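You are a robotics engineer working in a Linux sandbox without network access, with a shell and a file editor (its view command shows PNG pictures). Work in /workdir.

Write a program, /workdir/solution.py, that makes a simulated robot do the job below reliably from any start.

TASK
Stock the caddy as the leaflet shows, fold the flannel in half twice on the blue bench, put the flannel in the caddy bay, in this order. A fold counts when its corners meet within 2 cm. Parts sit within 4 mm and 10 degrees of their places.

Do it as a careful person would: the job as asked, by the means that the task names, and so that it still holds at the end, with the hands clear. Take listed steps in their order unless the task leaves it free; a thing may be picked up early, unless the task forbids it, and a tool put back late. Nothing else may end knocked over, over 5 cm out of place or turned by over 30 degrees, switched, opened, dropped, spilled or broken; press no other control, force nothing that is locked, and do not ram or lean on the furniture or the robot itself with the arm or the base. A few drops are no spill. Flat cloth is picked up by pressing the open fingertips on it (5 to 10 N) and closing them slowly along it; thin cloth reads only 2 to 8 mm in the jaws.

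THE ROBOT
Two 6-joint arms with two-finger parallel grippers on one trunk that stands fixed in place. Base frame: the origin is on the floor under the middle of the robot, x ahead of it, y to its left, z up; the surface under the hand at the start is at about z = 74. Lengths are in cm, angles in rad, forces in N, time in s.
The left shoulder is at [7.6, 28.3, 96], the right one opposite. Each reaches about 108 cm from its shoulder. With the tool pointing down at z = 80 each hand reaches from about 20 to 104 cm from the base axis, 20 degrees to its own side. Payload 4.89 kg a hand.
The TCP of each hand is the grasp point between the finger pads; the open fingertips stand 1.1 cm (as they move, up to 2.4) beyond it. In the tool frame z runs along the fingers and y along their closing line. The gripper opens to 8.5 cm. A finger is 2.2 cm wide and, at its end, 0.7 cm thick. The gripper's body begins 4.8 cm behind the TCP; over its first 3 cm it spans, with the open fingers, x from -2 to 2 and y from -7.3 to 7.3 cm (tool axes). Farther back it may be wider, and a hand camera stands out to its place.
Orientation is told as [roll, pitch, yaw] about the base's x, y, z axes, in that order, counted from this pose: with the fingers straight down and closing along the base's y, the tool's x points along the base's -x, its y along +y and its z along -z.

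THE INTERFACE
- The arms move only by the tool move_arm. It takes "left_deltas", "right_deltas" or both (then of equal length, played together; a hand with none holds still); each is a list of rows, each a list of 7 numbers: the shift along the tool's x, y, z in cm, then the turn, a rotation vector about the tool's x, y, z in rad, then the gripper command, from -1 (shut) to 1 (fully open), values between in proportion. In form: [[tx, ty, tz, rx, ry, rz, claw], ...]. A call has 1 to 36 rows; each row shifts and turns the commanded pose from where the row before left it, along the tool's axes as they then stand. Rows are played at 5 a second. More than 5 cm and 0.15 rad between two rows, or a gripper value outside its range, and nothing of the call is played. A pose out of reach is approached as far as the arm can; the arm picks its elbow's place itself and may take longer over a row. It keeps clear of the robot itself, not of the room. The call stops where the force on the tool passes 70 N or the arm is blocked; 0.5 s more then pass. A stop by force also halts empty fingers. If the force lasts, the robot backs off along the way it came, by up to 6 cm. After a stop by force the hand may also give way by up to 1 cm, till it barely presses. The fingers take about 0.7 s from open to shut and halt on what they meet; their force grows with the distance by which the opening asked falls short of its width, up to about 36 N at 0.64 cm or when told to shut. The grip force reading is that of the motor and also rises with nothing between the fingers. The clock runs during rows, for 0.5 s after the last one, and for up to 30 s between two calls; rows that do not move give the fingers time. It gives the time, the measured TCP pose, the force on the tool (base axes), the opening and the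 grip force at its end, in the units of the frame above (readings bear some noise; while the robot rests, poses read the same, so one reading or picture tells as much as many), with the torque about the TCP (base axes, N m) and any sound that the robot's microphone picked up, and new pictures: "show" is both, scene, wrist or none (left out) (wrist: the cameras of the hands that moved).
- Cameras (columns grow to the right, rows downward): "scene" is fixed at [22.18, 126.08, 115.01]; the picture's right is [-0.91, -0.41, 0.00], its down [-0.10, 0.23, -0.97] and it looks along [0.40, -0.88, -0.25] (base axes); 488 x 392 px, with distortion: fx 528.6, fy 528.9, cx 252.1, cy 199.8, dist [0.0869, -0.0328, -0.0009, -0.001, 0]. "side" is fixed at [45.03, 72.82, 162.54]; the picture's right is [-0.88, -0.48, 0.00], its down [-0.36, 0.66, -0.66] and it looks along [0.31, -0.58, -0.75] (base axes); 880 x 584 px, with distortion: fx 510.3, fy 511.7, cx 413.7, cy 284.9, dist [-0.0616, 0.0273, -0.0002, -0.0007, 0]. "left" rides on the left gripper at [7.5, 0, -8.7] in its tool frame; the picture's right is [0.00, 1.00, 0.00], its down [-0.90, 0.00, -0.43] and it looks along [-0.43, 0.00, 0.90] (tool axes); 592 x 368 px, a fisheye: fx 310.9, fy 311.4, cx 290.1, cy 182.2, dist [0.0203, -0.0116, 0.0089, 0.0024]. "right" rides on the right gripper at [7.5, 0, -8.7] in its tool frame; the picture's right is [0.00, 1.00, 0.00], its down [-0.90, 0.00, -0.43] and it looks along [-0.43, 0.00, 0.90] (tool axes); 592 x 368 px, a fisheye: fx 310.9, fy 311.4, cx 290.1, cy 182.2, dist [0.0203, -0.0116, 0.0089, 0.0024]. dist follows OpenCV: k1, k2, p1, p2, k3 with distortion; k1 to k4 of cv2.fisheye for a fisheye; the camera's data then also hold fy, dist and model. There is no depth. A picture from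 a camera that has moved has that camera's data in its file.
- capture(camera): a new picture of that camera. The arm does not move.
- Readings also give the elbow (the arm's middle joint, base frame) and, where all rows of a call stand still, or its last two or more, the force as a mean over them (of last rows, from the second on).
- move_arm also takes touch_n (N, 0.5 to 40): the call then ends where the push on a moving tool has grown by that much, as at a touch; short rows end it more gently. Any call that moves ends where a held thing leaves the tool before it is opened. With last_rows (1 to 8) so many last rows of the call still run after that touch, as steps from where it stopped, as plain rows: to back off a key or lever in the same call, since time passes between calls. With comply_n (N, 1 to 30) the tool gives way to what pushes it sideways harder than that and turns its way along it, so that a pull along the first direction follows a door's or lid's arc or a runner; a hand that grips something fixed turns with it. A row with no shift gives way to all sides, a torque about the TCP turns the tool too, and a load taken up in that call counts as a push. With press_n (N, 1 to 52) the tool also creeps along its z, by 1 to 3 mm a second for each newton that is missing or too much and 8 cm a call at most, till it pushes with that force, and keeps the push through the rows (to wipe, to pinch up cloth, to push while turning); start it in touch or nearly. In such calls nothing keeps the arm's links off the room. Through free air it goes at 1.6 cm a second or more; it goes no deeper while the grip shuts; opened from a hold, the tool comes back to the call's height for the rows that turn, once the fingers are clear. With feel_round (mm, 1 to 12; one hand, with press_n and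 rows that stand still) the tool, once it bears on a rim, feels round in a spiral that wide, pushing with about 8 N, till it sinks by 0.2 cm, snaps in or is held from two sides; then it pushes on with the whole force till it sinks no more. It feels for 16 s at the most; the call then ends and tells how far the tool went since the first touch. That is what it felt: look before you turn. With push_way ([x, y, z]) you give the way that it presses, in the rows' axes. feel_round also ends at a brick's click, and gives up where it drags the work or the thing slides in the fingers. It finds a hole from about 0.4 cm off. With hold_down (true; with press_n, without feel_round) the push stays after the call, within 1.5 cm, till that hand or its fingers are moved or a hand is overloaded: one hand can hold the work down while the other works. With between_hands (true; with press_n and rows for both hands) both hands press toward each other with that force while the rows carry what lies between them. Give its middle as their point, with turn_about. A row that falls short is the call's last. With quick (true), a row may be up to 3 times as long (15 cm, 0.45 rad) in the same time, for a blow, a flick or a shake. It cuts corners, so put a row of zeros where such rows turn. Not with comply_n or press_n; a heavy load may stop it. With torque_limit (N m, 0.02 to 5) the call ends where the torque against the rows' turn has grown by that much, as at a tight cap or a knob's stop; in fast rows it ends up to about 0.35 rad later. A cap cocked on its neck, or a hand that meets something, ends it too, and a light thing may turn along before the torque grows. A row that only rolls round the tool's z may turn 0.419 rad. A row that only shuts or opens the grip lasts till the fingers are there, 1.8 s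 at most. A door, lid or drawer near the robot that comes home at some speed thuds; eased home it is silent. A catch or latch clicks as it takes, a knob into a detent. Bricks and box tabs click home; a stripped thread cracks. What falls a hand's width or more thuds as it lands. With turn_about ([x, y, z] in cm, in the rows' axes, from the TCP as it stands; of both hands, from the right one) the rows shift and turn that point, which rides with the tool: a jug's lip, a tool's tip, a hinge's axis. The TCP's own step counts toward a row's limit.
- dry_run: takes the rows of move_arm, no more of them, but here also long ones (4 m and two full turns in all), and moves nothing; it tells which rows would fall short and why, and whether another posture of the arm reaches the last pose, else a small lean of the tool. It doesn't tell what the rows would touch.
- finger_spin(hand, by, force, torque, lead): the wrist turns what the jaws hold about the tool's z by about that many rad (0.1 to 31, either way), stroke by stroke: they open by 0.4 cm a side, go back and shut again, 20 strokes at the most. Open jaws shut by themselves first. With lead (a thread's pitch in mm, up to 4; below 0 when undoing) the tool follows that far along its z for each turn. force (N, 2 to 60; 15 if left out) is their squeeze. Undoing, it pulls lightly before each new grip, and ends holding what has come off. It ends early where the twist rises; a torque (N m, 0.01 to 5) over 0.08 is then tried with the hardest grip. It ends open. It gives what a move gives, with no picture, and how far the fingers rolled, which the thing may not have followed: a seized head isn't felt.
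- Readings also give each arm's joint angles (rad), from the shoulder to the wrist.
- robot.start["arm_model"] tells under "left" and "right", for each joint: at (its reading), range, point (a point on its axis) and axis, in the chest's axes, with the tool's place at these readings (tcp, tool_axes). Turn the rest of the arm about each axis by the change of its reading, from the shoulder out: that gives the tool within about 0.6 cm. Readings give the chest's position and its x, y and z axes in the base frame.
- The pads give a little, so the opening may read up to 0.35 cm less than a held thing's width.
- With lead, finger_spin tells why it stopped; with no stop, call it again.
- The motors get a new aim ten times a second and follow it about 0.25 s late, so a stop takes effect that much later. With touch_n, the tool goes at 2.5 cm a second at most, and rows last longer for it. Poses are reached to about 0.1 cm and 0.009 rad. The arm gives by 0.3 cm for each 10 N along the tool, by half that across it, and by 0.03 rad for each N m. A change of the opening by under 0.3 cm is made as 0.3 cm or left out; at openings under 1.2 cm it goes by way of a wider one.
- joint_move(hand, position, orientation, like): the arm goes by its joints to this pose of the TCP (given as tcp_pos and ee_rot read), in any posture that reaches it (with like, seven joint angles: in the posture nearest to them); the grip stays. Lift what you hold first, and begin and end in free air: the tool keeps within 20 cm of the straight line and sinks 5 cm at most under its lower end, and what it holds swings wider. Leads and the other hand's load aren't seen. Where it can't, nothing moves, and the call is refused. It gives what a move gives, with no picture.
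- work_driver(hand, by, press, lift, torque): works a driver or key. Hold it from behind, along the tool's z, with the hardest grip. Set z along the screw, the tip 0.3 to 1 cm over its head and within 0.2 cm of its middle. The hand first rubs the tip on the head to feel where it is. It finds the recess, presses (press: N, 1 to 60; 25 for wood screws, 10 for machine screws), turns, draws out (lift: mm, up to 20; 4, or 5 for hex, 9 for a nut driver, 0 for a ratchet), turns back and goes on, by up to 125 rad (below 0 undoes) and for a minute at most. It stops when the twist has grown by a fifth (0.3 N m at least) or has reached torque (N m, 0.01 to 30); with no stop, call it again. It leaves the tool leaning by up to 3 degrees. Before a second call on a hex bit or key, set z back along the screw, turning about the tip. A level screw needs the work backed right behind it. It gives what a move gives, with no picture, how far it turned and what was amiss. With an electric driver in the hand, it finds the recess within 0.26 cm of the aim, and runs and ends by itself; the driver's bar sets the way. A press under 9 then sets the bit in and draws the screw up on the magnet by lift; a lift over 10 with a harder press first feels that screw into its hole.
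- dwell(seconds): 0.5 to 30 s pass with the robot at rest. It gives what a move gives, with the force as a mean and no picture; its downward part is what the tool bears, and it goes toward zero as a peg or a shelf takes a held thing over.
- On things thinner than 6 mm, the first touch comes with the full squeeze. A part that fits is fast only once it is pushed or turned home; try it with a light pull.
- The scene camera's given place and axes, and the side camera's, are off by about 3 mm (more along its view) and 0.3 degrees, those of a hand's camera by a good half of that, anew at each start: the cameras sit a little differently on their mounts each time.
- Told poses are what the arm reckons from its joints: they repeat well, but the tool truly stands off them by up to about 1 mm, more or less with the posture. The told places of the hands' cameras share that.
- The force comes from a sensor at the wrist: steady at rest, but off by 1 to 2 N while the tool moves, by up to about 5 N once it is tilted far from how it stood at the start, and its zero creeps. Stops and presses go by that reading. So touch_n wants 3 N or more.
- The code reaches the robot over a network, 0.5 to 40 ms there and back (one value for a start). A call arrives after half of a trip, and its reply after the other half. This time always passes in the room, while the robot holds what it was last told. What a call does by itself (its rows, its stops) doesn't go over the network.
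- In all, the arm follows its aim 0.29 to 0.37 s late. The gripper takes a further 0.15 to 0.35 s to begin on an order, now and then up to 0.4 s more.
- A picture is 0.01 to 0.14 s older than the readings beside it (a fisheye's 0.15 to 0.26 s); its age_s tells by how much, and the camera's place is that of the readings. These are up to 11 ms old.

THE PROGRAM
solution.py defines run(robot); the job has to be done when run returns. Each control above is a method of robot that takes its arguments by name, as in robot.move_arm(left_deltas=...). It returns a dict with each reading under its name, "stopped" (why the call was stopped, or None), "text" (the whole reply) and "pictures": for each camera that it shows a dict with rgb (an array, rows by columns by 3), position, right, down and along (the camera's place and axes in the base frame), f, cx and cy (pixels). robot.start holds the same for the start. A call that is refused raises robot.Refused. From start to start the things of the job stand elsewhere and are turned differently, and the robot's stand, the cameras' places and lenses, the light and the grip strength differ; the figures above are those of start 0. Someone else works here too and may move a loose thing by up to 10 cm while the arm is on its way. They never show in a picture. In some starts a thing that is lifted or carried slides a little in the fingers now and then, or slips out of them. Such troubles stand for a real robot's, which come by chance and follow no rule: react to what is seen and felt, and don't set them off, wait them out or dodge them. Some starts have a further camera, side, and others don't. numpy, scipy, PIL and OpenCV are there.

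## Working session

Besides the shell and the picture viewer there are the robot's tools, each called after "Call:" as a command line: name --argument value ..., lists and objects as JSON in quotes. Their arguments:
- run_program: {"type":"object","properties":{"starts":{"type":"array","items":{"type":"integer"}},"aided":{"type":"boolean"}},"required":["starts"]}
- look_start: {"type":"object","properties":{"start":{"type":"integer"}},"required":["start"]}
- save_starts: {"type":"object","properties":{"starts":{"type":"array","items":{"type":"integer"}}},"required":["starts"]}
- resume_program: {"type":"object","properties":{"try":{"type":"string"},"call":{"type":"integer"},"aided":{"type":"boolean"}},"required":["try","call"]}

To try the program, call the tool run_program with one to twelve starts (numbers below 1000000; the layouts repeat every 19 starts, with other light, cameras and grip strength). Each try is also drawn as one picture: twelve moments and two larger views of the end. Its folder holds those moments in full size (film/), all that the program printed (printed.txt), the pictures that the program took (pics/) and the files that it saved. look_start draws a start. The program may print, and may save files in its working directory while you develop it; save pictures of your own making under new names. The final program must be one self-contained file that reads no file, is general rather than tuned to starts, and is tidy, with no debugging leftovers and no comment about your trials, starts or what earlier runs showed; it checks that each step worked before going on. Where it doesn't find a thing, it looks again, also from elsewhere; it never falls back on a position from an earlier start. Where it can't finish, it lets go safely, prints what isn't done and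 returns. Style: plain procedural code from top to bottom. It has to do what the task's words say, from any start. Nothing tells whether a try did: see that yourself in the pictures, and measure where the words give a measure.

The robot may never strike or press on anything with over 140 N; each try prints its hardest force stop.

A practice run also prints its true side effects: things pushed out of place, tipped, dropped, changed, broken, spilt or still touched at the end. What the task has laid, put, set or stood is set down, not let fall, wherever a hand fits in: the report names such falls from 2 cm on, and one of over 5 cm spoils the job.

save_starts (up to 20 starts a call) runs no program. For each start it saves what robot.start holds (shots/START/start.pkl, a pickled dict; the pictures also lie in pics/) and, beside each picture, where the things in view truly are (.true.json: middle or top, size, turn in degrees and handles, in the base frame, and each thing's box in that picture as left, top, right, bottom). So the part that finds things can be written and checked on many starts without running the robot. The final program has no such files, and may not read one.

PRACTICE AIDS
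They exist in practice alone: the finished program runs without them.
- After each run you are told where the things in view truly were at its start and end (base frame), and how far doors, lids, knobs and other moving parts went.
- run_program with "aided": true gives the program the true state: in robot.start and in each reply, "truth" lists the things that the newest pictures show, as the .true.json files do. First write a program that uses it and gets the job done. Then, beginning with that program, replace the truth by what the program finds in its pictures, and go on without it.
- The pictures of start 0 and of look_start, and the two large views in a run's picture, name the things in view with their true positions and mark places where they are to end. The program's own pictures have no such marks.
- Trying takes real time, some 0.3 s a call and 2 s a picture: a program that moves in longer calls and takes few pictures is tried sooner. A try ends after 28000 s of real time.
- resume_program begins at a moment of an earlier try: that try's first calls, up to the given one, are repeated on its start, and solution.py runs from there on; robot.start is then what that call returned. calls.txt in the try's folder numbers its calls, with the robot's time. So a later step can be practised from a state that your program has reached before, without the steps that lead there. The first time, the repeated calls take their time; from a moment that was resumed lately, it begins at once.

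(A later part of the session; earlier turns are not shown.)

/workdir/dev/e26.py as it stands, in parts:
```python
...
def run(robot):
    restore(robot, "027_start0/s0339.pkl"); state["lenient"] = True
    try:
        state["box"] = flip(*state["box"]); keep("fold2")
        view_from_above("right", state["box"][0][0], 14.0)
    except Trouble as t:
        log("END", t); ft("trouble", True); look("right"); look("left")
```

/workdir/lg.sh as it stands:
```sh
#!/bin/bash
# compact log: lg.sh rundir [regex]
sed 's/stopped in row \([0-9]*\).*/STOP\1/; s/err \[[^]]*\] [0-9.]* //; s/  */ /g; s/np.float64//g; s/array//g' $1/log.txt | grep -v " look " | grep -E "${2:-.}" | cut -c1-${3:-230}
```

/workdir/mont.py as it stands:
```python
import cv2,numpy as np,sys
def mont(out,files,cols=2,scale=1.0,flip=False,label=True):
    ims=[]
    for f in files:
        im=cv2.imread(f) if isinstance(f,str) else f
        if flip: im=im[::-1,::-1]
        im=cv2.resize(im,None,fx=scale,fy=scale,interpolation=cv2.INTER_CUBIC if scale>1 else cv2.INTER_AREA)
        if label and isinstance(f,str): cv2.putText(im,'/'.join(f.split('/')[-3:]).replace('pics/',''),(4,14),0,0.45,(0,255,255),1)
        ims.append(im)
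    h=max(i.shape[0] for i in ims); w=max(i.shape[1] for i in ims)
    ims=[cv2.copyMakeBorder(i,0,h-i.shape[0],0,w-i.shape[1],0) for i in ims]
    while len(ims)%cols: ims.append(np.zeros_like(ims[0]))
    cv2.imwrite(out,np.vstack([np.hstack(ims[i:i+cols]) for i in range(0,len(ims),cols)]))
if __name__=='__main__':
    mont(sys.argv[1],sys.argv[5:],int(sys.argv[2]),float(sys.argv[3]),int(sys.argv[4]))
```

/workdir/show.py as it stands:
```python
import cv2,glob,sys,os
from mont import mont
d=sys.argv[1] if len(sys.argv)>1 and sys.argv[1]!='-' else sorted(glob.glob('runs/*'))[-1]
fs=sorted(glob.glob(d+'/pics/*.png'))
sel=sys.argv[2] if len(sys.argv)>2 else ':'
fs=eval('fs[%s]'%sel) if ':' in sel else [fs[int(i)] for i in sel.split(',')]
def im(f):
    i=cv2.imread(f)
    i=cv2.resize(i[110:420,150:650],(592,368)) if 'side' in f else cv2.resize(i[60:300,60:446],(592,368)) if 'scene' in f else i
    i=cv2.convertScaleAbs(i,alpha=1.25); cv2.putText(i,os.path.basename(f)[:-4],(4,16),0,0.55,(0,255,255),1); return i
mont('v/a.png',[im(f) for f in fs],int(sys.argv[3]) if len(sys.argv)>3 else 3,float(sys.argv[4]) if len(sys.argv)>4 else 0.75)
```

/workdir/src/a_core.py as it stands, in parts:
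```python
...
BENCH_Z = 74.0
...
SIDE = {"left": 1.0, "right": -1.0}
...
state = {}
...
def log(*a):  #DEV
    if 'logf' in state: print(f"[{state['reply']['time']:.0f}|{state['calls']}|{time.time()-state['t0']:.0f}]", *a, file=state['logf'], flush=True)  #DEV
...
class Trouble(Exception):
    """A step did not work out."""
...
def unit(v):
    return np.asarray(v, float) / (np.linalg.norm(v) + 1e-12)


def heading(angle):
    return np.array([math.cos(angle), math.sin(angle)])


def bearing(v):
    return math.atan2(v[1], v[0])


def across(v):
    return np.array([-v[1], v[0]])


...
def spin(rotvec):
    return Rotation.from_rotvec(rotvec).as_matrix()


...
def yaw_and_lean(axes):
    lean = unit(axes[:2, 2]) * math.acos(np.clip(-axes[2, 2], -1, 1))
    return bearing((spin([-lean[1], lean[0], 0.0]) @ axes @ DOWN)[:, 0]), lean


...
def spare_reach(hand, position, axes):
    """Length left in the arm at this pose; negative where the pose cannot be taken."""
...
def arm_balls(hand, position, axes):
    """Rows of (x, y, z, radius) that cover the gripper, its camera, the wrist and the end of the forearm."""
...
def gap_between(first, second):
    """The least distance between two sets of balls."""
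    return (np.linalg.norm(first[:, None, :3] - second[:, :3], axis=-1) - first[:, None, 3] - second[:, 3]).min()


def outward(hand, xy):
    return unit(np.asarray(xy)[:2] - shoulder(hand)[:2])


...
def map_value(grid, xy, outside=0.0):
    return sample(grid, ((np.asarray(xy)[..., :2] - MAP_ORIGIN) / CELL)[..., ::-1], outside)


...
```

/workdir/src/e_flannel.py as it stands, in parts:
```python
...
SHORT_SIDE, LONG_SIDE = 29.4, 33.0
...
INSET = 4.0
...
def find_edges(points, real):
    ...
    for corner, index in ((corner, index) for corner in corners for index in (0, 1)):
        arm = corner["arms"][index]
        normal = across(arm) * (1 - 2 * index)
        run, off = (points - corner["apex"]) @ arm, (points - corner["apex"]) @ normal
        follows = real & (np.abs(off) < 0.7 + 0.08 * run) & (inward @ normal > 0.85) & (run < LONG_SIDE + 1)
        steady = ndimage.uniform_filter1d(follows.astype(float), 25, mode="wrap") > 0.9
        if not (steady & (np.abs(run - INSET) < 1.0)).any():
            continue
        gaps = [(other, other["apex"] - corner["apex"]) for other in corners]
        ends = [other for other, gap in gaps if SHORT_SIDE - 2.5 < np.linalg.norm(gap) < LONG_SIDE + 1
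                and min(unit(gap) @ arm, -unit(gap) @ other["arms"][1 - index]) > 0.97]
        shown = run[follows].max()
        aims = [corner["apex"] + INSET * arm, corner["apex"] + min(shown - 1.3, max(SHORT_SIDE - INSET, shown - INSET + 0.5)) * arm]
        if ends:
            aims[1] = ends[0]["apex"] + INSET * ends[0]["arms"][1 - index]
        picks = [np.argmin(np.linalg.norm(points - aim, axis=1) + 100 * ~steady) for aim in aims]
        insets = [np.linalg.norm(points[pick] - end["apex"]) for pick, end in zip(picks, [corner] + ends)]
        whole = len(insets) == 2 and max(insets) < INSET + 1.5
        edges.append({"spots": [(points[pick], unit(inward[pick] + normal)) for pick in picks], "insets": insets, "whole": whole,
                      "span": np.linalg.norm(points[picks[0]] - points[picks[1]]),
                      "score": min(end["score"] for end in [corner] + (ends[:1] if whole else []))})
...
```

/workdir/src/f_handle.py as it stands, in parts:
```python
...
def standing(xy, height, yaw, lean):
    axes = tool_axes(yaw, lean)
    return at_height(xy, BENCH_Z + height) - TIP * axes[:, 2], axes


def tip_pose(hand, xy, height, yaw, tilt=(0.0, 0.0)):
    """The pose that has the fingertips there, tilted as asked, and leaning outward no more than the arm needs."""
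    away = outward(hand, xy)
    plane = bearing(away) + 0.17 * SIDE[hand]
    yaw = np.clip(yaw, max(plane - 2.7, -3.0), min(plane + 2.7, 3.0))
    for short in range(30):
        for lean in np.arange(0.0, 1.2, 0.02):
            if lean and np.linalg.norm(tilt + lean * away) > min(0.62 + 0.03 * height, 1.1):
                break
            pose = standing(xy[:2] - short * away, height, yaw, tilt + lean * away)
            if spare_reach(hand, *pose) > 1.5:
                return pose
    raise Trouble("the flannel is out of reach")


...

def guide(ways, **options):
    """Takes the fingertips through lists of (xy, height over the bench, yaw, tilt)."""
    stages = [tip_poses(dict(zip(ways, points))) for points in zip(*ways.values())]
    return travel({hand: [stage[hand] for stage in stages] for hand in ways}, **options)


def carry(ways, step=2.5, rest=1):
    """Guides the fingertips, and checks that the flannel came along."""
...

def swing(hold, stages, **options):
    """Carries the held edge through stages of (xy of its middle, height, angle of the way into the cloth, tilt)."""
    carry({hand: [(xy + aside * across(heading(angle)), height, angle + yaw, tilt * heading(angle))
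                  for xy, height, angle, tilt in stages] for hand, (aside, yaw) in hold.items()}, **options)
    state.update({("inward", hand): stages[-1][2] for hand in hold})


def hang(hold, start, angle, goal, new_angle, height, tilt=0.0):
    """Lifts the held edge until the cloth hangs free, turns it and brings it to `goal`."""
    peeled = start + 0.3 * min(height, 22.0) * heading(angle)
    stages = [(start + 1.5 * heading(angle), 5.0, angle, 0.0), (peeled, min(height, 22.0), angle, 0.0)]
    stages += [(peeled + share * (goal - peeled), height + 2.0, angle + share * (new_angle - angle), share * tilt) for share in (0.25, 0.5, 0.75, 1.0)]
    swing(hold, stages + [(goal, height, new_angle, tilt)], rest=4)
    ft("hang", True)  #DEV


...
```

```bash
cd /workdir; cat src/b_caddy.py src/c_parts.py
```

```text
# ---------------------------------------------------------------- finding the caddy

# The caddy's own frame: x from the pockets toward the bay, origin in its middle.
CADDY_SIZE = np.array([30.5, 22.5])
DECK = 2.3
BAY_MIDDLE = np.array([3.8, 0.0])
POCKETS = {"jar": ((-11.52, 7.77), (4.6,)), "brush": ((-9.71, -1.1), (2.84, 9.3)),
           "eraser": ((-13.51, -1.1), (2.25, 5.03)),
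           "white dauber": ((-13.41, -8.57), (1.72,)), "red dauber": ((-9.61, -8.57), (1.72,))}


def from_caddy(caddy, points):
    """Base-frame places of points on the deck; caddy is (x, y, yaw, deck height)."""
    points = np.asarray(points, float)
    xy = caddy[:2] + points[..., :1] * heading(caddy[2]) + points[..., 1:2] * across(heading(caddy[2]))
    return np.concatenate([xy, np.full(xy.shape[:-1] + (1,), caddy[3])], -1)


def caddy_clouds():
    """Convex point sets that cover the caddy and what stands in its pockets."""
    boxes = (box_points((-15.3, 15.3), (-11.3, 11.3), (-DECK, 0.7)), box_points((-14.7, -8.3), (-9.8, 10.0), (0.0, 3.9)))
    return [from_caddy(state["caddy"], box[:, :2]) + box[:, 2:] * UP for box in boxes]


def rim_points(names):
    """Points on the pockets' rims, with the direction from the pocket onto the deck."""
    points, normals = [], []
    for name in names:
        middle, size = POCKETS[name]
        if len(size) == 1:
            for angle in np.linspace(0, 2 * math.pi, int(12 + 8 * size[0]), endpoint=False):
                normals.append(heading(angle))
                points.append(middle + heading(angle) * size[0] / 2)
            continue
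        for normal in np.array([[1, 0], [-1, 0], [0, 1], [0, -1]]):
            half = abs(across(normal) @ size) / 2 - 0.3
            for offset in np.linspace(-half, half, int(4 + 4 * half)):
                normals.append(normal)
                points.append(middle + normal * size / 2 + across(normal) * offset)
    return np.array(points), np.array(normals, float)


def rim_sightings(view, caddy, names, span):
    """Where the picture steps from dark pocket to light deck, within `span` of each rim point."""
    points, normals = rim_points(names)
    offsets = np.arange(-span - 0.1, span + 0.11, 0.02)
    pixels = project(view, from_caddy(caddy, points[:, None] + normals[:, None] * offsets[:, None]))
    profile = sample(view["colour"][..., 0], pixels)
    slope = ndimage.gaussian_filter1d(profile, 2.5, axis=1, order=1, mode="nearest")[:, 5:-5] / 0.02
    best = slope.argmax(1)
    rows = np.arange(len(best))
    warmth = sample(view["red"] - view["blue"], pixels[rows, np.minimum(best + 17, len(offsets) - 1)])
    visible = sample(view["seen"], pixels).min(1) > 0.5
    good = visible & (slope[rows, best] > 0.8) & (best > 0) & (best < slope.shape[1] - 1) & (abs(warmth - 1.0) < 0.45)
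    return points[good], normals[good], pixels[rows, best + 5][good]


def fit_caddy(views, caddy, names, calibrate=False, spans=(0.7, 0.35, 0.25)):
    """Fits the caddy to its pockets' rims, and with `calibrate` the right camera's mount and the deck height too.

    Gives the caddy, the mount and how many rim points a picture agrees on.
    """
    mount = state["mount"]["right"]

    def unpack(values):
        return (values[:4], values[4:]) if calibrate else (np.r_[values, caddy[3]], mount)

    def misfit(values):
        pose, trial = unpack(values)
        turn = np.array([heading(pose[2]), across(heading(pose[2]))]).T
        errors = [(((on_level(mounted(view, trial), pixels, pose[3])[:, :2] - pose[:2]) @ turn - points) * normals).sum(1)
                  for view, (points, normals, pixels) in zip(views, sightings)]
        prior = np.r_[trial[:3] / 0.2, trial[3:] / 0.003, (pose[3] - BENCH_Z - DECK) / 0.05] * 0.12
        return np.concatenate(errors + [prior])

    agreeing = 0
    for span in spans:
        sightings = [rim_sightings(mounted(view, mount), caddy, names, span) for view in views]
        start = np.r_[caddy, mount] if calibrate else caddy[:3]
        fit = least_squares(misfit, start, loss="cauchy", f_scale=span / 4, x_scale="jac")
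        caddy, mount = unpack(fit.x)
        agreeing = (np.abs(fit.fun[:-7]) < 0.08).sum() / len(views)
    return caddy, mount, agreeing


def spot_caddy(views):
    """Rough pose of the caddy from its outline and its pockets, or None."""
    evidence = 0
    for view in views:
        wood = (abs(view["red"] - 0.53) < 0.13) & (abs(view["blue"] + 0.55) < 0.17)
        evidence = evidence + to_map(view, (2.0 * wood - 1) * view["seen"], BENCH_Z + DECK)
    evidence = np.pad(np.clip(evidence, -1, 1).astype(np.float32), 88)[::2, ::2]
    grid = 2 * CELL * np.stack(np.mgrid[-44:45, -44:45], -1)
    best = (0.45, None)
    for yaw in np.radians(np.arange(-180, 180, 3)):
        local = grid @ np.array([heading(yaw), across(heading(yaw))]).T
        beyond = (np.abs(local) - CADDY_SIZE / 2).max(-1)
        template = np.where(beyond < 0, 1.0, np.where(beyond < 2, -1.0, 0.0))
        for middle, size in POCKETS.values():
            gap = np.abs(local - middle)
            template[np.hypot(*gap.T).T < size[0] / 2 if len(size) == 1 else (gap < np.array(size) / 2).all(-1)] = -3.0
        score = cv2.matchTemplate(evidence, template.astype(np.float32), cv2.TM_CCORR) / np.abs(template).sum()
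        if score.max() > best[0]:
            cell = np.array(np.unravel_index(score.argmax(), score.shape))
            best = (score.max(), np.r_[MAP_ORIGIN + 2 * CELL * cell, yaw, BENCH_Z + DECK])
    return best[1]


# ---------------------------------------------------------------- finding the parts

def rings(*levels):
    return np.array([[*radius * heading(angle), z] for radius, z in levels
                     for angle in np.linspace(0, 2 * math.pi, 24, endpoint=False)])


def slab(length, width, low, high, bevel=0.0):
    sizes = np.array([length, width, high - low]) / 2
    cuts = [sizes - bevel * (1 - axis) for axis in np.eye(3)]
    return np.vstack([box_points(*[(-half, half) for half in cut]) for cut in cuts]) + UP * (low + high) / 2


# Ranges of log red/green, log blue/green and log brightness, relative to the bench.
COLOURS = {"gold": ((0.2, 0.56), (-3.0, -0.75), (-1.2, 2.0)), "label": ((0.12, 0.6), (-0.48, -0.15), (-2.5, 0.7)),
           "wood": ((0.24, 0.46), (-0.6, -0.33), (-1.6, 0.5)), "bristle": ((0.13, 0.4), (-0.39, -0.15), (-3.0, -0.3)),
           "rubber": ((0.17, 0.33), (-0.6, -0.39), (-0.9, 1.2)), "white": ((0.11, 0.27), (-0.35, -0.17), (-0.2, 1.3)),
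           "red": ((0.62, 2.0), (-0.56, -0.05), (-1.8, 0.3)), "flannel": ((0.56, 1.3), (-2.5, -0.68), (-3.0, 1.0))}
HANDLE = ("wood", rings((0.75, -2.95), (0.75, 1.45)))
HEAD = rings((1.2, 1.45), (1.2, 2.45), (0.7, 2.95))
UPRIGHT = np.eye(3)
UPSIDE_DOWN = spin([math.pi, 0, 0])
ON_SIDE = spin([math.pi / 2, 0, 0])
ON_END = spin([0, math.pi / 2, 0])
LYING = spin([0, math.pi / 2 - 0.1, 0])

# Convex pieces about the middle of the upright part, the telling colour first, and the ways that it can rest.
PARTS = {
    "jar": ([("gold", rings((2.2, 1.2), (2.2, 2.3))), ("label", rings((2.15, -2.3), (2.15, 1.2)))],
            [UPRIGHT, ON_END, UPSIDE_DOWN]),
    "brush": ([("bristle", slab(8.2, 2.3, -0.2, 1.9, 0.1)), ("wood", slab(9.0, 2.6, -1.9, -0.2, 0.25))],
              [UPRIGHT, ON_SIDE, UPSIDE_DOWN, ON_END]),
    "eraser": ([("rubber", slab(4.8, 2.0, -1.7, 1.7, 0.05))], [UPRIGHT, ON_SIDE, ON_END]),
    "white dauber": ([("white", HEAD), HANDLE], [UPRIGHT, LYING, UPSIDE_DOWN]),
    "red dauber": ([("red", HEAD), HANDLE], [UPRIGHT, LYING, UPSIDE_DOWN])}
ROUND = ("jar", "white dauber", "red dauber")


def coloured(view, name):
    ranges = zip((view["red"], view["blue"], view["light"]), COLOURS[name])
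    return np.all([(low < value) & (value < high) for value, (low, high) in ranges], 0) & view["seen"]


def clouds_of(name, middle, axes):
    return [middle + points @ axes.T for _, points in PARTS[name][0]]


def half_height(name, axes):
    """From the part's middle down to its lowest point."""
    return -np.vstack(clouds_of(name, 0, axes))[:, 2].min()


def evidence_for(view, name):
    """Images of what is not bench, of the part's telling colour, and of where each of the two can be trusted."""
    if name not in view:
        warm = view["colour"][..., 0] - view["colour"][..., 2]
        solid = np.clip(warm / np.maximum(cv2.dilate(warm, disc(3)), 0.3 * np.exp(view["light"]) + 0.05), 0, 1)
        solid[view["red"] - view["blue"] > 0.6] = np.maximum(solid, 0.6)[view["red"] - view["blue"] > 0.6]
        own = [coloured(view, colour) for colour, _ in PARTS[name][0]]
        foreign = ((solid > 0.6) & ~np.any(own, 0)).astype(np.uint8)
        foreign = cv2.dilate(cv2.morphologyEx(foreign, cv2.MORPH_OPEN, disc(2)), disc(2)) > 0
        view[name] = (solid, cv2.GaussianBlur(own[0].astype(np.float32), (0, 0), 1), view["seen"] & ~foreign, view["seen"])
    return view[name]


def coverage(view, cloud, pixels, softness):
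    corners = cv2.convexHull(project(view, cloud).astype(np.float32))[:, 0]
    sides = np.roll(corners, -1, 0) - corners
    normals = sides[:, ::-1] * [1, -1] / (np.linalg.norm(sides, axis=1, keepdims=True) + 1e-6)
    beyond = (pixels @ normals.T - (corners * normals).sum(1)).max(1)
    return 0.5 - 0.5 * np.tanh(beyond / softness)


def fit_part(view, name, pose_of, values, prior=None, rounds=2, steps=8):
    """Tunes the values behind pose_of(values) = (middle, axes) to the picture. Gives them and the match, up to 1."""
    solid, telling, trusted, seen = evidence_for(view, name)

    def drawn(trial):
        clouds = clouds_of(name, *pose_of(trial))
        covers = [coverage(view, cloud, pixels, 0.9 + 0.4 * stride) for cloud in clouds]
        nearest = np.argmin([np.linalg.norm(cloud.mean(0) - view["position"]) for cloud in clouds])
        return np.max(covers, 0), covers[0] * (1 - covers[nearest]) if nearest else covers[0]

    def misfit(trial):
        whole, key = drawn(trial)
        errors = np.r_[(whole - solid[cells]) * trusted[cells], 0.4 * (key - telling[cells]) * seen[cells]]
        return errors if prior is None else np.r_[errors, prior(trial)]

    values = np.array(values, float)
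    for _ in range(rounds):
        near = hull_mask(view, clouds_of(name, *pose_of(values)), 10)
        stride = 1 + int(math.sqrt(near.sum() / 2500))
        cells = tuple(stride * index for index in np.nonzero(near[::stride, ::stride]))
        pixels = np.stack(cells[::-1], 1).astype(np.float32)
        if len(pixels) < 50:
            return values, 0.0
        for _ in range(steps):
            errors = misfit(values)
            slopes = np.array([(misfit(values + nudge) - errors) / 0.01 for nudge in 0.01 * np.eye(len(values))])
            change = np.linalg.solve(slopes @ slopes.T + np.eye(len(values)), -slopes @ errors)
            values += np.clip(change, -0.5, 0.5)
            if np.abs(change).max() < 0.005:
                break
    whole, key = drawn(values)
    rim = ndimage.binary_dilation(hull_mask(view, clouds_of(name, *pose_of(values))), iterations=6)[cells] * seen[cells]
    shape = np.abs(whole - solid[cells]) * trusted[cells] + whole * ~trusted[cells]
    wrong = (shape * rim).sum() / (whole.sum() + 1) + 0.5 * (np.abs(key - telling[cells]) * rim).sum() / (key.sum() + 0.2 * whole.sum() + 1)
    return values, 1 - wrong - 0.5 * (whole * ~seen[cells]).sum() / (whole.sum() + 1)


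def fit_resting(view, name, rest, xy, yaw, **options):
    height = BENCH_Z + half_height(name, rest)

    def pose_of(values):
        return at_height(values, height), spin(values[2] / 3 * UP) @ rest

    values, match = fit_part(view, name, pose_of, [*xy, 3 * yaw], prior=lambda trial: [trial[2] - 3 * yaw], **options)
    middle, axes = pose_of(values)
    return {"name": name, "middle": middle, "axes": axes, "rest": rest, "yaw": values[2] / 3, "match": match}


def spot_part(view, name, allowed):
    """The best match of the part resting on the bench within the map `allowed`, or None."""
    pieces, rests = PARTS[name]
    labels, count = ndimage.label(cv2.morphologyEx(coloured(view, pieces[0][0]).astype(np.uint8), cv2.MORPH_OPEN, disc(1)))
    guesses = []
    for label in range(1, count + 1):
        pixels = np.argwhere(labels == label)[:, ::-1]
        points = on_level(view, pixels, BENCH_Z + 3)
        area = len(pixels) * (np.linalg.norm(points.mean(0) - view["position"]) / view["focal"][0]) ** 2
        if not 1.2 < area < 50 or map_value(allowed, points.mean(0)[None])[0] < 0.5:
            continue
        for rest in rests:
            key = rest @ pieces[0][1].mean(0)
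            seat = on_level(view, pixels.mean(0), BENCH_Z + half_height(name, rest) + key[2])
            turns = 1 if name in ROUND and abs(rest[2, 2]) > 0.9 else 6 if name == "eraser" or abs(rest[2, 2]) > 0.9 else 12
            for yaw in np.arange(turns) * math.pi / 6:
                guesses.append(fit_resting(view, name, rest, (seat - spin(yaw * UP) @ key)[:2], yaw, rounds=1, steps=0))
    guesses.sort(key=lambda part: -part["match"])
    short = [part for rest in rests for part in [guess for guess in guesses if guess["rest"] is rest][:3]]
    fits = [fit_resting(view, name, part["rest"], part["middle"][:2], part["yaw"]) for part in short]
    best = max(fits, key=lambda part: part["match"] + 0.04 * (part["rest"] is UPRIGHT), default=None)
    return best if best and best["match"] > 0.0 else None
```

```bash
cd /workdir; cat src/d_stock.py; ls runs
```

```text
# ---------------------------------------------------------------- looking round

def survey():
    """Pictures of the whole bench from both hands. Keeps the maps of its top and of its bare part."""
    views = []
    for x, y, z in ((56.0, 27.0, 126.0), (72.0, 21.0, 120.0)):
        travel({hand: route(hand, *camera_pose([x, y * SIDE[hand], z]), BENCH_Z + 16, OPEN) for hand in HANDS}, step=4.8, rest=1)
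        views += [look(hand) for hand in HANDS]
    state["bare"] = bare_bench(views)
    state["top"] = filled_hull(largest(state["bare"]))
    if state["top"].sum() * CELL ** 2 < 2000:
        raise Trouble("the blue bench is not in sight")
    return views


def view_from_above(hand, xy, distance, yaw=None):
    """A picture with the fingers pointing at this place on the bench from that far."""
    away = outward(hand, xy)
    for lean in (0.0, 0.15, 0.3, 0.45, 0.6, 0.75):
        axes = tool_axes(bearing(away) if yaw is None else yaw, lean * away)
        position = at_height(xy, BENCH_Z) - distance * axes[:, 2]
        if spare_reach(hand, position, axes) > 1:
            travel({hand: route(hand, position, axes, min(position[2], BENCH_Z + 16), OPEN)}, step=4.8, rest=1)
            return look(hand)
    raise Trouble("a place on the bench is out of reach")


def nearer_hand(xy):
    """The right hand where it reaches well, since it serves the caddy; else the hand that is nearer."""
    spare = {hand: spare_reach(hand, at_height(xy, BENCH_Z + 14), tool_axes()) for hand in HANDS}
    return "right" if spare["right"] > min(2.0, spare["left"]) else "left"


def measure_caddy(views):
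    """Finds the caddy, and calibrates the right camera on its pockets by turning the hand above them."""
    caddy = spot_caddy(views)
    if caddy is None:
        raise Trouble("the caddy is not in sight")
    park("left")
    close = []
    for turn, lean, height in ((-1.3, 0.0, 9.0), (0.0, 0.0, 19.0), (0.0, 0.0, 9.0), (1.55, 0.0, 9.0)):
        yaw = wrap(caddy[2] + turn, 2 * math.pi)
        position = from_caddy(caddy, (-11.5, 0.0)) + at_height(2.5 * heading(yaw), height)
        if spare_reach("right", position, tool_axes(yaw)) > 0:
            travel({"right": route("right", position, tool_axes(yaw), position[2], OPEN)}, step=4.8, rest=3)
            close.append(look("right"))
    caddy = fit_caddy(close, caddy, POCKETS, spans=(1.0, 0.6))[0]
    caddy, mount, agreeing = fit_caddy(close, caddy, POCKETS, calibrate=True)
    log("caddy", caddy, mount * [1, 1, 1, 57, 57, 57], agreeing, state["T"].get("caddy bay"))  #DEV
    if agreeing < 60:
        raise Trouble("the caddy's pockets are not clear in the pictures")
    state["caddy"], state["mount"]["right"] = caddy, mount


def caddy_map(margin):
    local = (MAP_XY - state["caddy"][:2]) @ np.array([heading(state["caddy"][2]), across(heading(state["caddy"][2]))]).T
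    return (np.abs(local) < CADDY_SIZE / 2 + margin).all(-1)


def spot_parts(views, names):
    """Notes where the pictures show these parts on the bench."""
    allowed = cv2.dilate(state["top"].astype(np.uint8), disc(8)) > 0
    for name in names:
        found = [part for part in (spot_part(view, name, allowed & ~caddy_map(0.0)) for view in views) if part]
        state["spotted"][name] = [part["middle"][:2] for part in sorted(found, key=lambda part: -part["match"])]
        log("spotted", name, [(p["middle"], round(p["match"], 2)) for p in found])  #DEV


def find_part(name):
    """Looks closely at the part where it was last seen, else seeks it anew. Gives the hand, the part and the picture."""
    allowed = (cv2.dilate(state["top"].astype(np.uint8), disc(8)) > 0) & ~caddy_map(0.0)
    for _ in range(3):
        while state["spotted"][name]:
            xy = state["spotted"][name].pop(0)
            hand = nearer_hand(xy)
            park(OTHER[hand])
            view = view_from_above(hand, xy, 16.0)
            part = spot_part(view, name, allowed)
            log("close", name, part and (part["middle"], round(part["match"], 2), part["rest"][2]))  #DEV
            if part and part["match"] > 0.4:
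                state["spotted"][name] = [part["middle"][:2]]
                if np.linalg.norm(part["middle"][:2] - xy) < 3:
                    return hand, part, view
        spot_parts(survey(), [name])
    raise Trouble(f"the {name} is not in sight")


# ---------------------------------------------------------------- handling the parts

# How far below the top the fingertips take an upright part, and the widths that the jaws meet along its x and y.
GRIPS = {"jar": (2.0, 4.4, 4.4), "brush": (1.1, None, 2.3), "eraser": (1.2, 4.8, 2.0),
         "white dauber": (2.0, 2.4, 2.4), "red dauber": (2.0, 2.4, 2.4)}
CARRY = 8.0


def clearance(view, part, points):
    """The least room round these points, from what the picture shows besides the part and the bench."""
    key = ("room", part["name"])
    if key not in view:
        pixels = np.stack(np.mgrid[:view["rgb"].shape[0], :view["rgb"].shape[1]][::-1], -1)
        beyond = map_value(depth_inside(state["top"]), on_level(view, pixels, BENCH_Z)) < 0.7
        free = view["bench"] | beyond | ~view["seen"] | hull_mask(view, clouds_of(part["name"], part["middle"], part["axes"]), 5)
        free = cv2.morphologyEx(free.astype(np.uint8), cv2.MORPH_CLOSE, disc(2)) > 0
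        view[key] = ndimage.distance_transform_edt(free) - ndimage.distance_transform_edt(~free)
    room = sample(view[key], project(view, points), 50.0)
    return (room * np.linalg.norm(points - view["position"], axis=1) / view["focal"][0]).min()


def upright_grips(part):
    """Ways to take an upright part from above, as (yaw of the tool, width, fit for the caddy)."""
    _, lengthwise, crosswise = GRIPS[part["name"]]
    if part["name"] in ROUND:
        return [(yaw, crosswise, True) for yaw in np.radians(np.arange(-120, 121, 15))]
    grips = [(wrap(part["yaw"] + turn), crosswise, lengthwise is None) for turn in (0, math.pi)]
    return grips + [(wrap(part["yaw"] + turn), lengthwise, True) for turn in (-math.pi / 2, math.pi / 2) if lengthwise]


def grip_pose(part, axes, width, depth):
    top = part["middle"] + UP * half_height(part["name"], part["axes"])
    return top - UP * depth - axes[:, 2] * tip_length(width)


def choose_grip(hand, part, view):
    """The grip with the most room for the fingers, as (yaw, lean, width, spare opening, fit for the caddy)."""
    best = (-math.inf, None)
    for yaw, width, final in upright_grips(part):
        along = heading(yaw) * np.sign(heading(yaw) @ outward(hand, part["middle"]))
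        for lean, spare in ((lean, spare) for lean in (0.0, 0.15, 0.3, 0.45) for spare in (2.0, 1.2)):
            axes = tool_axes(yaw, lean * along)
            position = grip_pose(part, axes, width, GRIPS[part["name"]][0])
            if min(spare_reach(hand, position + UP * rise, axes) for rise in (0, CARRY)) < 0.3:
                continue
            half = (width + spare) / 2
            fingers = box_points((-1.1, 0, 1.1), (-half - 0.9, -half, half, half + 0.9), (2.3, 1.0))
            room = min(clearance(view, part, position + fingers @ axes.T), 0.5)
            handy = final and hand == "right" and lean == 0
            score = 3 * room + 1.2 * handy + 0.2 * spare - 3 * lean - 0.15 * abs(yaw - 0.2) + 0.5 * (final and not handy) * (width < 3)
            if score > best[0]:
                best = (score, (yaw, lean * along, width, spare, handy))
    log("grip", best)  #DEV
    if best[1] is None:
        raise Trouble(f"the {part['name']} is out of reach")
    return best[1]


def pick_part(hand, part, grip):
    """Takes the part and lifts it. Gives how it sits in the hand."""
    name, (yaw, lean, width, spare, _) = part["name"], grip
    depth = GRIPS[name][0]
    axes = tool_axes(yaw, lean)
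    above = grip_pose(part, axes, width, depth) + UP * (depth + 3.5)
    travel({hand: route(hand, above, axes, BENCH_Z + 12, OPEN)}, rest=2)
    seen = fit_resting(look(hand), name, part["rest"], part["middle"][:2], part["yaw"], rounds=3)
    log("pregrasp", name, seen["middle"], round(seen["yaw"], 3), round(seen["match"], 2), "first", part["middle"], round(part["yaw"], 3))  #DEV
    if seen["match"] < 0.35 or np.linalg.norm(seen["middle"] - part["middle"]) > 1.0:
        raise Trouble(f"the {name} is not where it was")
    if name not in ROUND:
        axes = tool_axes(yaw + seen["yaw"] - part["yaw"], lean)
    position = grip_pose(seen, axes, width, depth)
    move(hand, position + UP * (depth + 1.0), axes, width + spare, rest=1)
    if not move(hand, position, axes, step=0.5, touch_n=6.0):
        move(hand, above)
        raise Trouble(f"the fingers met something beside the {name}")
    settle(hand, position, axes)
    position, axes = state["pose"][hand]
    play({hand: [(position, axes, opened) for opened in (width + spare / 2, width + 0.1, width - 0.4, 0.0, 0.0)]})
    offset = axes.T @ (seen["middle"] - position) * [1, 0, 1]
    tilt = math.atan2(-axes[2, 0], -axes[2, 2])
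    held = {"name": name, "width": opening(hand), "middle": offset, "lean": tilt,
            "turn": round(wrap(seen["yaw"] - yaw) / (math.pi / 2)) * math.pi / 2}
    if abs(opening(hand) - width + 0.1) > 0.5:
        move(hand, width=width + spare)
        move(hand, above)
        raise Trouble(f"the grip on the {name} failed")
    look(hand)  #DEV
    move(hand, position + UP * CARRY, step=2.5, rest=1)
    log("held", held)  #DEV
    look(hand)  #DEV
    return held


def carrying_pose(held, foot, yaw):
    """The tool's pose that stands the held part upright on the point `foot`."""
    axes = spin(yaw * UP) @ spin([0, held["lean"], 0]) @ DOWN
    return foot + UP * half_height(held["name"], UPRIGHT) - axes @ held["middle"], axes


def check_held(hand, held):
    if abs(opening(hand) - held["width"]) > 0.5:
        raise Trouble(f"the {held['name']} slipped out of the fingers")


def let_go(hand, held, spare):
    position, axes = state["pose"][hand]
    play({hand: [(position, axes, held["width"] + share * spare) for share in (0.5, 1.0, 1.0)]})
    move(hand, position + UP * 3.5, step=1.2)


def free_spot():
    """A bare place on the bench that both hands reach."""
    room = np.minimum(depth_inside(state["bare"] & state["top"] & ~caddy_map(1.0)), 10.0)
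    far = np.max([np.linalg.norm(MAP_XY - shoulder(hand)[:2], axis=-1) for hand in HANDS], 0)
    score = room - 0.05 * far - 5 * np.maximum(far - 87, 0)
    return MAP_XY[np.unravel_index(score.argmax(), score.shape)]


def set_down(hand, held, xy):
    """Stands the held part on the bench, turned as the caddy wants it."""
    yaw = wrap(state["caddy"][2] + math.pi / 2 - held["turn"] - yaw_and_lean(axes_of(hand))[0], math.pi) + yaw_and_lean(axes_of(hand))[0]
    yaw = 0.0 if held["name"] in ROUND else wrap(yaw, math.pi) if abs(yaw) > 2.0 else yaw
    position, axes = carrying_pose(held, at_height(xy, BENCH_Z), yaw)
    state["spotted"][held["name"]] = [xy]
    travel({hand: [(position + UP * CARRY, axes), (position + UP * 1.2,)]}, step=3.0, rest=1)
    check_held(hand, held)
    look(hand)  #DEV
    move(hand, position - UP * 0.5, axes, step=0.25, touch_n=3.0)
    log("set down at", place_of(hand) - position)  #DEV
    let_go(hand, held, 2.0)


def insert(held, empty):
    """Sets the held part into its pocket."""
    name, caddy = held["name"], state["caddy"]
    turn = 0.0 if name in ROUND else wrap(math.pi / 2 - held["turn"] - 0.1, math.pi) + 0.1
    if abs(turn) > 1 and yaw_and_lean(axes_of("right"))[0] < caddy[2]:
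        turn = -abs(turn)
    position, axes = carrying_pose(held, from_caddy(caddy, POCKETS[name][0]), caddy[2] + turn)
    watch = position + at_height(4.5 * heading(caddy[2] + turn), 5.5)
    travel({"right": [(at_height(watch, max(watch[2], place_of("right")[2])), axes), (watch,)]}, step=3.0, rest=3)
    check_held("right", held)
    view = look("right")
    view["seen"] &= ~hull_mask(view, clouds_of(name, place_of("right") + axes @ held["middle"], spin((caddy[2] + turn + held["turn"]) * UP)), 12)
    caddy, _, agreeing = fit_caddy([view], caddy, empty)
    log("caddy again", caddy - state["caddy"], agreeing)  #DEV
    if agreeing < 15:
        raise Trouble("the caddy is not where it was")
    position, axes = carrying_pose(held, from_caddy(caddy, POCKETS[name][0]), caddy[2] + turn)
    travel({"right": [(position + UP * 5.5, axes), (position + UP * 0.6,)]}, step=2.0, rest=1)
    look("right")  #DEV
    offsets = [np.zeros(2)] + [radius * heading(angle) for radius, count in ((0.16, 6), (0.32, 12))
                               for angle in np.linspace(0, 2 * math.pi, count, endpoint=False)]
    for offset in offsets:
        aim = position + at_height(offset, 0.0)
        move("right", aim + UP * 0.4, axes, step=0.5)
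        settle("right", aim + UP * 0.4, axes)
        move("right", aim - UP * 2.4, axes, step=0.2, touch_n=4.0)
        sunk = position[2] - place_of("right")[2]
        log("insert", name, offset, "sunk", round(sunk, 2))  #DEV
        check_held("right", held)
        if sunk > 1.0:
            let_go("right", held, 0.9)
            look("right")  #DEV
            return
    raise Trouble(f"the {name} does not go into its pocket")


def stock(name, empty):
    for _ in range(6):
        try:
            hand, part, view = find_part(name)
            grip = choose_grip(hand, part, view)
            held = pick_part(hand, part, grip)
            if not grip[-1]:
                set_down(hand, held, free_spot())
                continue
            insert(held, empty)
            return
        except Trouble as trouble:
            log("TROUBLE", trouble)  #DEV
            print(trouble)
            look(hand); state["robot"].capture(camera="scene")  #DEV
            move(hand, at_height(place_of(hand), BENCH_Z + 16))
    raise Trouble(f"the {name} is not in the caddy")


def stock_caddy():
    views = survey()
    measure_caddy(views)
    state["spotted"] = {}
    spot_parts(views, PARTS)
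    names = list(PARTS)
    for index, name in enumerate(names):
        stock(name, names[index:])


002_start0
003_start0
003_start1
003_start10
003_start11
003_start2
003_start3
003_start4
003_start5
003_start6
003_start7
003_start8
003_start9
004_start5
005_start0
005_start1
005_start5
005_start7
006_start0
007_start0
008_start0
009_start0
010_start0
011_start0
011_start1
011_start10
011_start12
011_start2
011_start3
011_start4
011_start5
012_start0
013_start0
014_start0
015_start0
016_start0
017_start0
018_start0
019_start0
020_start0
021_start0
022_start0
023_start0
024_start0
025_start0
026_start0
027_start0
028_start0
029_start0
```

```bash
cd /workdir; cp -r src src_old5; cat t13.py; python3 - <<'EOF'
import re
def sub(f, a, b, n=1):
    t=open(f).read(); assert t.count(a)>=1, (f,a); open(f,'w').write(t.replace(a,b) if n==0 else t.replace(a,b,n))
sub('src/a_core.py','    return Rotation.from_rotvec(rotvec).as_matrix()','    return cv2.Rodrigues(np.asarray(rotvec, float))[0]')
t=open('src/f_handle.py').read()
a=t.index('def tip_pose('); b=t.index('def guide(')
t=t[:a]+'''def tip_pose(hand, xy, height, yaw, tilt):
    """The pose that has the fingertips there, tilted as asked, and leaning outward no more than the arm needs; or None."""
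    away = outward(hand, xy)
    plane = bearing(away) + 0.17 * SIDE[hand]
    yaw = min(max(yaw, plane - 2.7, -3.0), plane + 2.7, 3.0)
    for lean in np.arange(0.0, 1.4, 0.03):
        if lean and np.linalg.norm(tilt + lean * away) > max(min(0.62 + 0.03 * height, 1.1), np.linalg.norm(tilt)):
            break
        pose = standing(xy, height, yaw, tilt + lean * away)
        if spare_reach(hand, *pose) > 1.5:
            return pose
    return None


def tip_poses(points, slack=20):
    """Poses for (xy, height, yaw, tilt) of one hand or both.

    Two hands lean apart as far as they must to keep clear. What is out of reach is drawn nearer as a whole, by `slack` at most.
    """
    middle = np.mean([point[0][:2] for point in points.values()], 0)
    for short in range(slack + 1):
        for apart in np.arange(0.0, 0.65, 0.05):
            poses = {hand: tip_pose(hand, xy[:2] - short * unit(middle), height, yaw, tilt + apart * unit(middle - xy[:2]))
                     for hand, (xy, height, yaw, tilt) in points.items()}
            if not all(poses.values()):
                break
            if len(poses) == 1 or gap_between(*(arm_balls(hand, *pose) for hand, pose in poses.items())) > 1.5:
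                if short: log("SHORT", short, points)  #DEV
                return poses
    raise Trouble("the hands cannot reach that far")


'''+t[b:]
a=t.index('def swing('); b=t.index('def hang(')
t=t[:a]+'''def held_at(hold, xy, height, angle, tilt):
    """Where the fingertips are with the held edge's middle at xy, the cloth toward `angle` and the tips tilted that way."""
    return {hand: (xy + aside * across(heading(angle)), height, angle + yaw, tilt * heading(angle)) for hand, (aside, yaw) in hold.items()}


def strain(hold, stages):
    """How far the hands must lean from the tilt asked, and how near they come to things, at the worst of these stages."""
    worst = 0.0
    for stage in stages:
        points = held_at(hold, *stage)
        try:
            poses = tip_poses(points, slack=0)
        except Trouble:
            return math.inf
        for hand, pose in poses.items():
            balls = arm_balls(hand, *pose)
            overlap = np.minimum(balls[:, 3] - map_value(state["room"], balls, 9.0), BENCH_Z + 3.0 + balls[:, 3] - balls[:, 2])
            lean = np.linalg.norm(yaw_and_lean(pose[1])[1] - points[hand][3])
            worst = max(worst, lean / (1.0 + 0.1 * stage[1]) + 0.5 * max(overlap.max(), 0.0))
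    return worst


def swing(hold, stages, **options):
    """Carries the held edge through stages of (xy of its middle, height, angle of the way into the cloth, tilt)."""
    points = [held_at(hold, *stage) for stage in stages]
    carry({hand: [point[hand] for point in points] for hand in hold}, **options)
    state.update({("inward", hand): stages[-1][2] for hand in hold})


'''+t[b:]
open('src/f_handle.py','w').write(t)

t=open('src/e_flannel.py').read()
a=t.index('        gaps = [(other, other["apex"]'); b=t.index('        aims = [corner["apex"] + INSET')
t=t[:a]+'''        covered = np.histogram(run[follows], np.arange(0.0, LONG_SIDE + 2))[0] > 4
        shown = max((np.arange(1, len(covered) + 1) * covered)[np.cumsum(covered) > 0.75 * np.arange(len(covered))], default=0)
        gaps = [(other, other["apex"] - corner["apex"]) for other in corners]
        ends = [other for other, gap in gaps if SHORT_SIDE - 2.5 < np.linalg.norm(gap) < min(LONG_SIDE + 1, shown + INSET)
                and min(unit(gap) @ arm, -unit(gap) @ other["arms"][1 - index]) > 0.97]
'''+t[b:]
open('src/e_flannel.py','w').write(t)
EOF
cat t14.py; ls runs/011_start0/*.pkl | wc -l
```

```text
from off import *
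import time
S=pickle.load(open('runs/014_start0/s0309.pkl','rb')); state.update(S); state['logf']=sys.stdout; state['reply']={'time':0}; state['t0']=time.time()
base={k:state[k].copy() for k in ('room','inside')}
for dx,dy in ((0,0),(5,5),(5,10)):
    for k in base: state[k]=ndimage.shift(base[k],(dx/CELL,dy/CELL),order=0,mode='nearest')
    t=time.time(); end,way=plan_fold(33,29.4,21.4,1.0,1); print('->',end,way,time.time()-t)
    g=plan_grips((end+8.25*way,across(way),(16.5,29.4)),2); print("]",round(g[0],2),[v[0] for v in g[2].values()],g[4],[np.r_[yaw_and_lean(p[1])] for p in g[3].values()])
from t6 import *
import re
fs=sys.argv[1:]
ims=[]
for f in fs:
    d,n=f.split(':'); ns=[int(x) for x in n.split(',')]
    vs=[vpkl(f'runs/{d}/v{x:04d}.pkl') for x in ns]
    im,P,pts,real=draw(vs,330)
    for e in find_edges(pts,real):
        if e['span']>8:
            cv2.line(im,P(e['spots'][0][0]),P(e['spots'][1][0]),(255,0,255) if e['whole'] else (255,128,0),2)
    cv2.putText(im,f.replace('_start','s'),(2,12),0,0.4,(0,255,255),1); ims.append(im)
mont('v/a.png',ims,min(len(ims),5) if len(ims)!=6 else 3,0.9)
95
```

```bash
cd /workdir; ./lg.sh runs/029_start0 "FT|REL|PINCH|END|BOX|opt" 260; python3 show.py runs/029_start0 -12: 4 0.55
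```

```text
[548|339|0] opt [66.56 21.89] 0.83 0.6
[548|339|0] opt [86.03 43.2 ] 0.83 inf
[570|346|84] PINCH left [63.49 26.4 ] 3.8 h 0.34 w 0.64 12.1 ypl [-0.74 0.2 -0.1 ]
[570|346|84] PINCH right [70.36 19.41] 3.8 h 0.24 w 0.84 35.7 ypl [ 2.4 -0.12 0.19]
[570|347|85] FT pinched [[80.6, 47.1, 75.2], [61.6, 27.3, 75.2], [62.9, 26.9, 74.6], [79.1, 46.3, 74.1]] open 0.45 top 76.2 sides [ 2. 27.4 1.5 25.3] [26.9 25.9]
[570|347|85] REL pinched left [63.49 26.4 74.64] 0.64
[570|347|85] REL pinched right [70.36 19.41 74.42] 0.84
[574|351|113] FT top [[80.7, 47.2, 75.2], [72.6, 38.6, 86.0], [73.1, 38.0, 85.3], [79.1, 46.3, 74.1]] open 0.26 top 86.8 sides [ 2.1 16. 1. 15.2] [15.6 15.6]
[574|351|113] REL top left [73.71 37.54 85.24] 0.25
[574|351|113] REL top right [80.8 30.95 85.33] 0.28
[574|353|117] END [85.75 42.53] 3.882 n 106 [-0.03 0.2 ] corners [90.74 37.06] [80.75 47.99]
[579|354|143] END the flannel slipped out of the fingers
[579|355|144] FT trouble [[80.2, 47.7, 74.6], [81.5, 47.9, 76.0], [81.0, 46.6, 74.9], [78.9, 46.3, 74.1]] open 0.21 top 78.1 sides [2. 1.9 1.8 2.3] [1.4 3.6]
```

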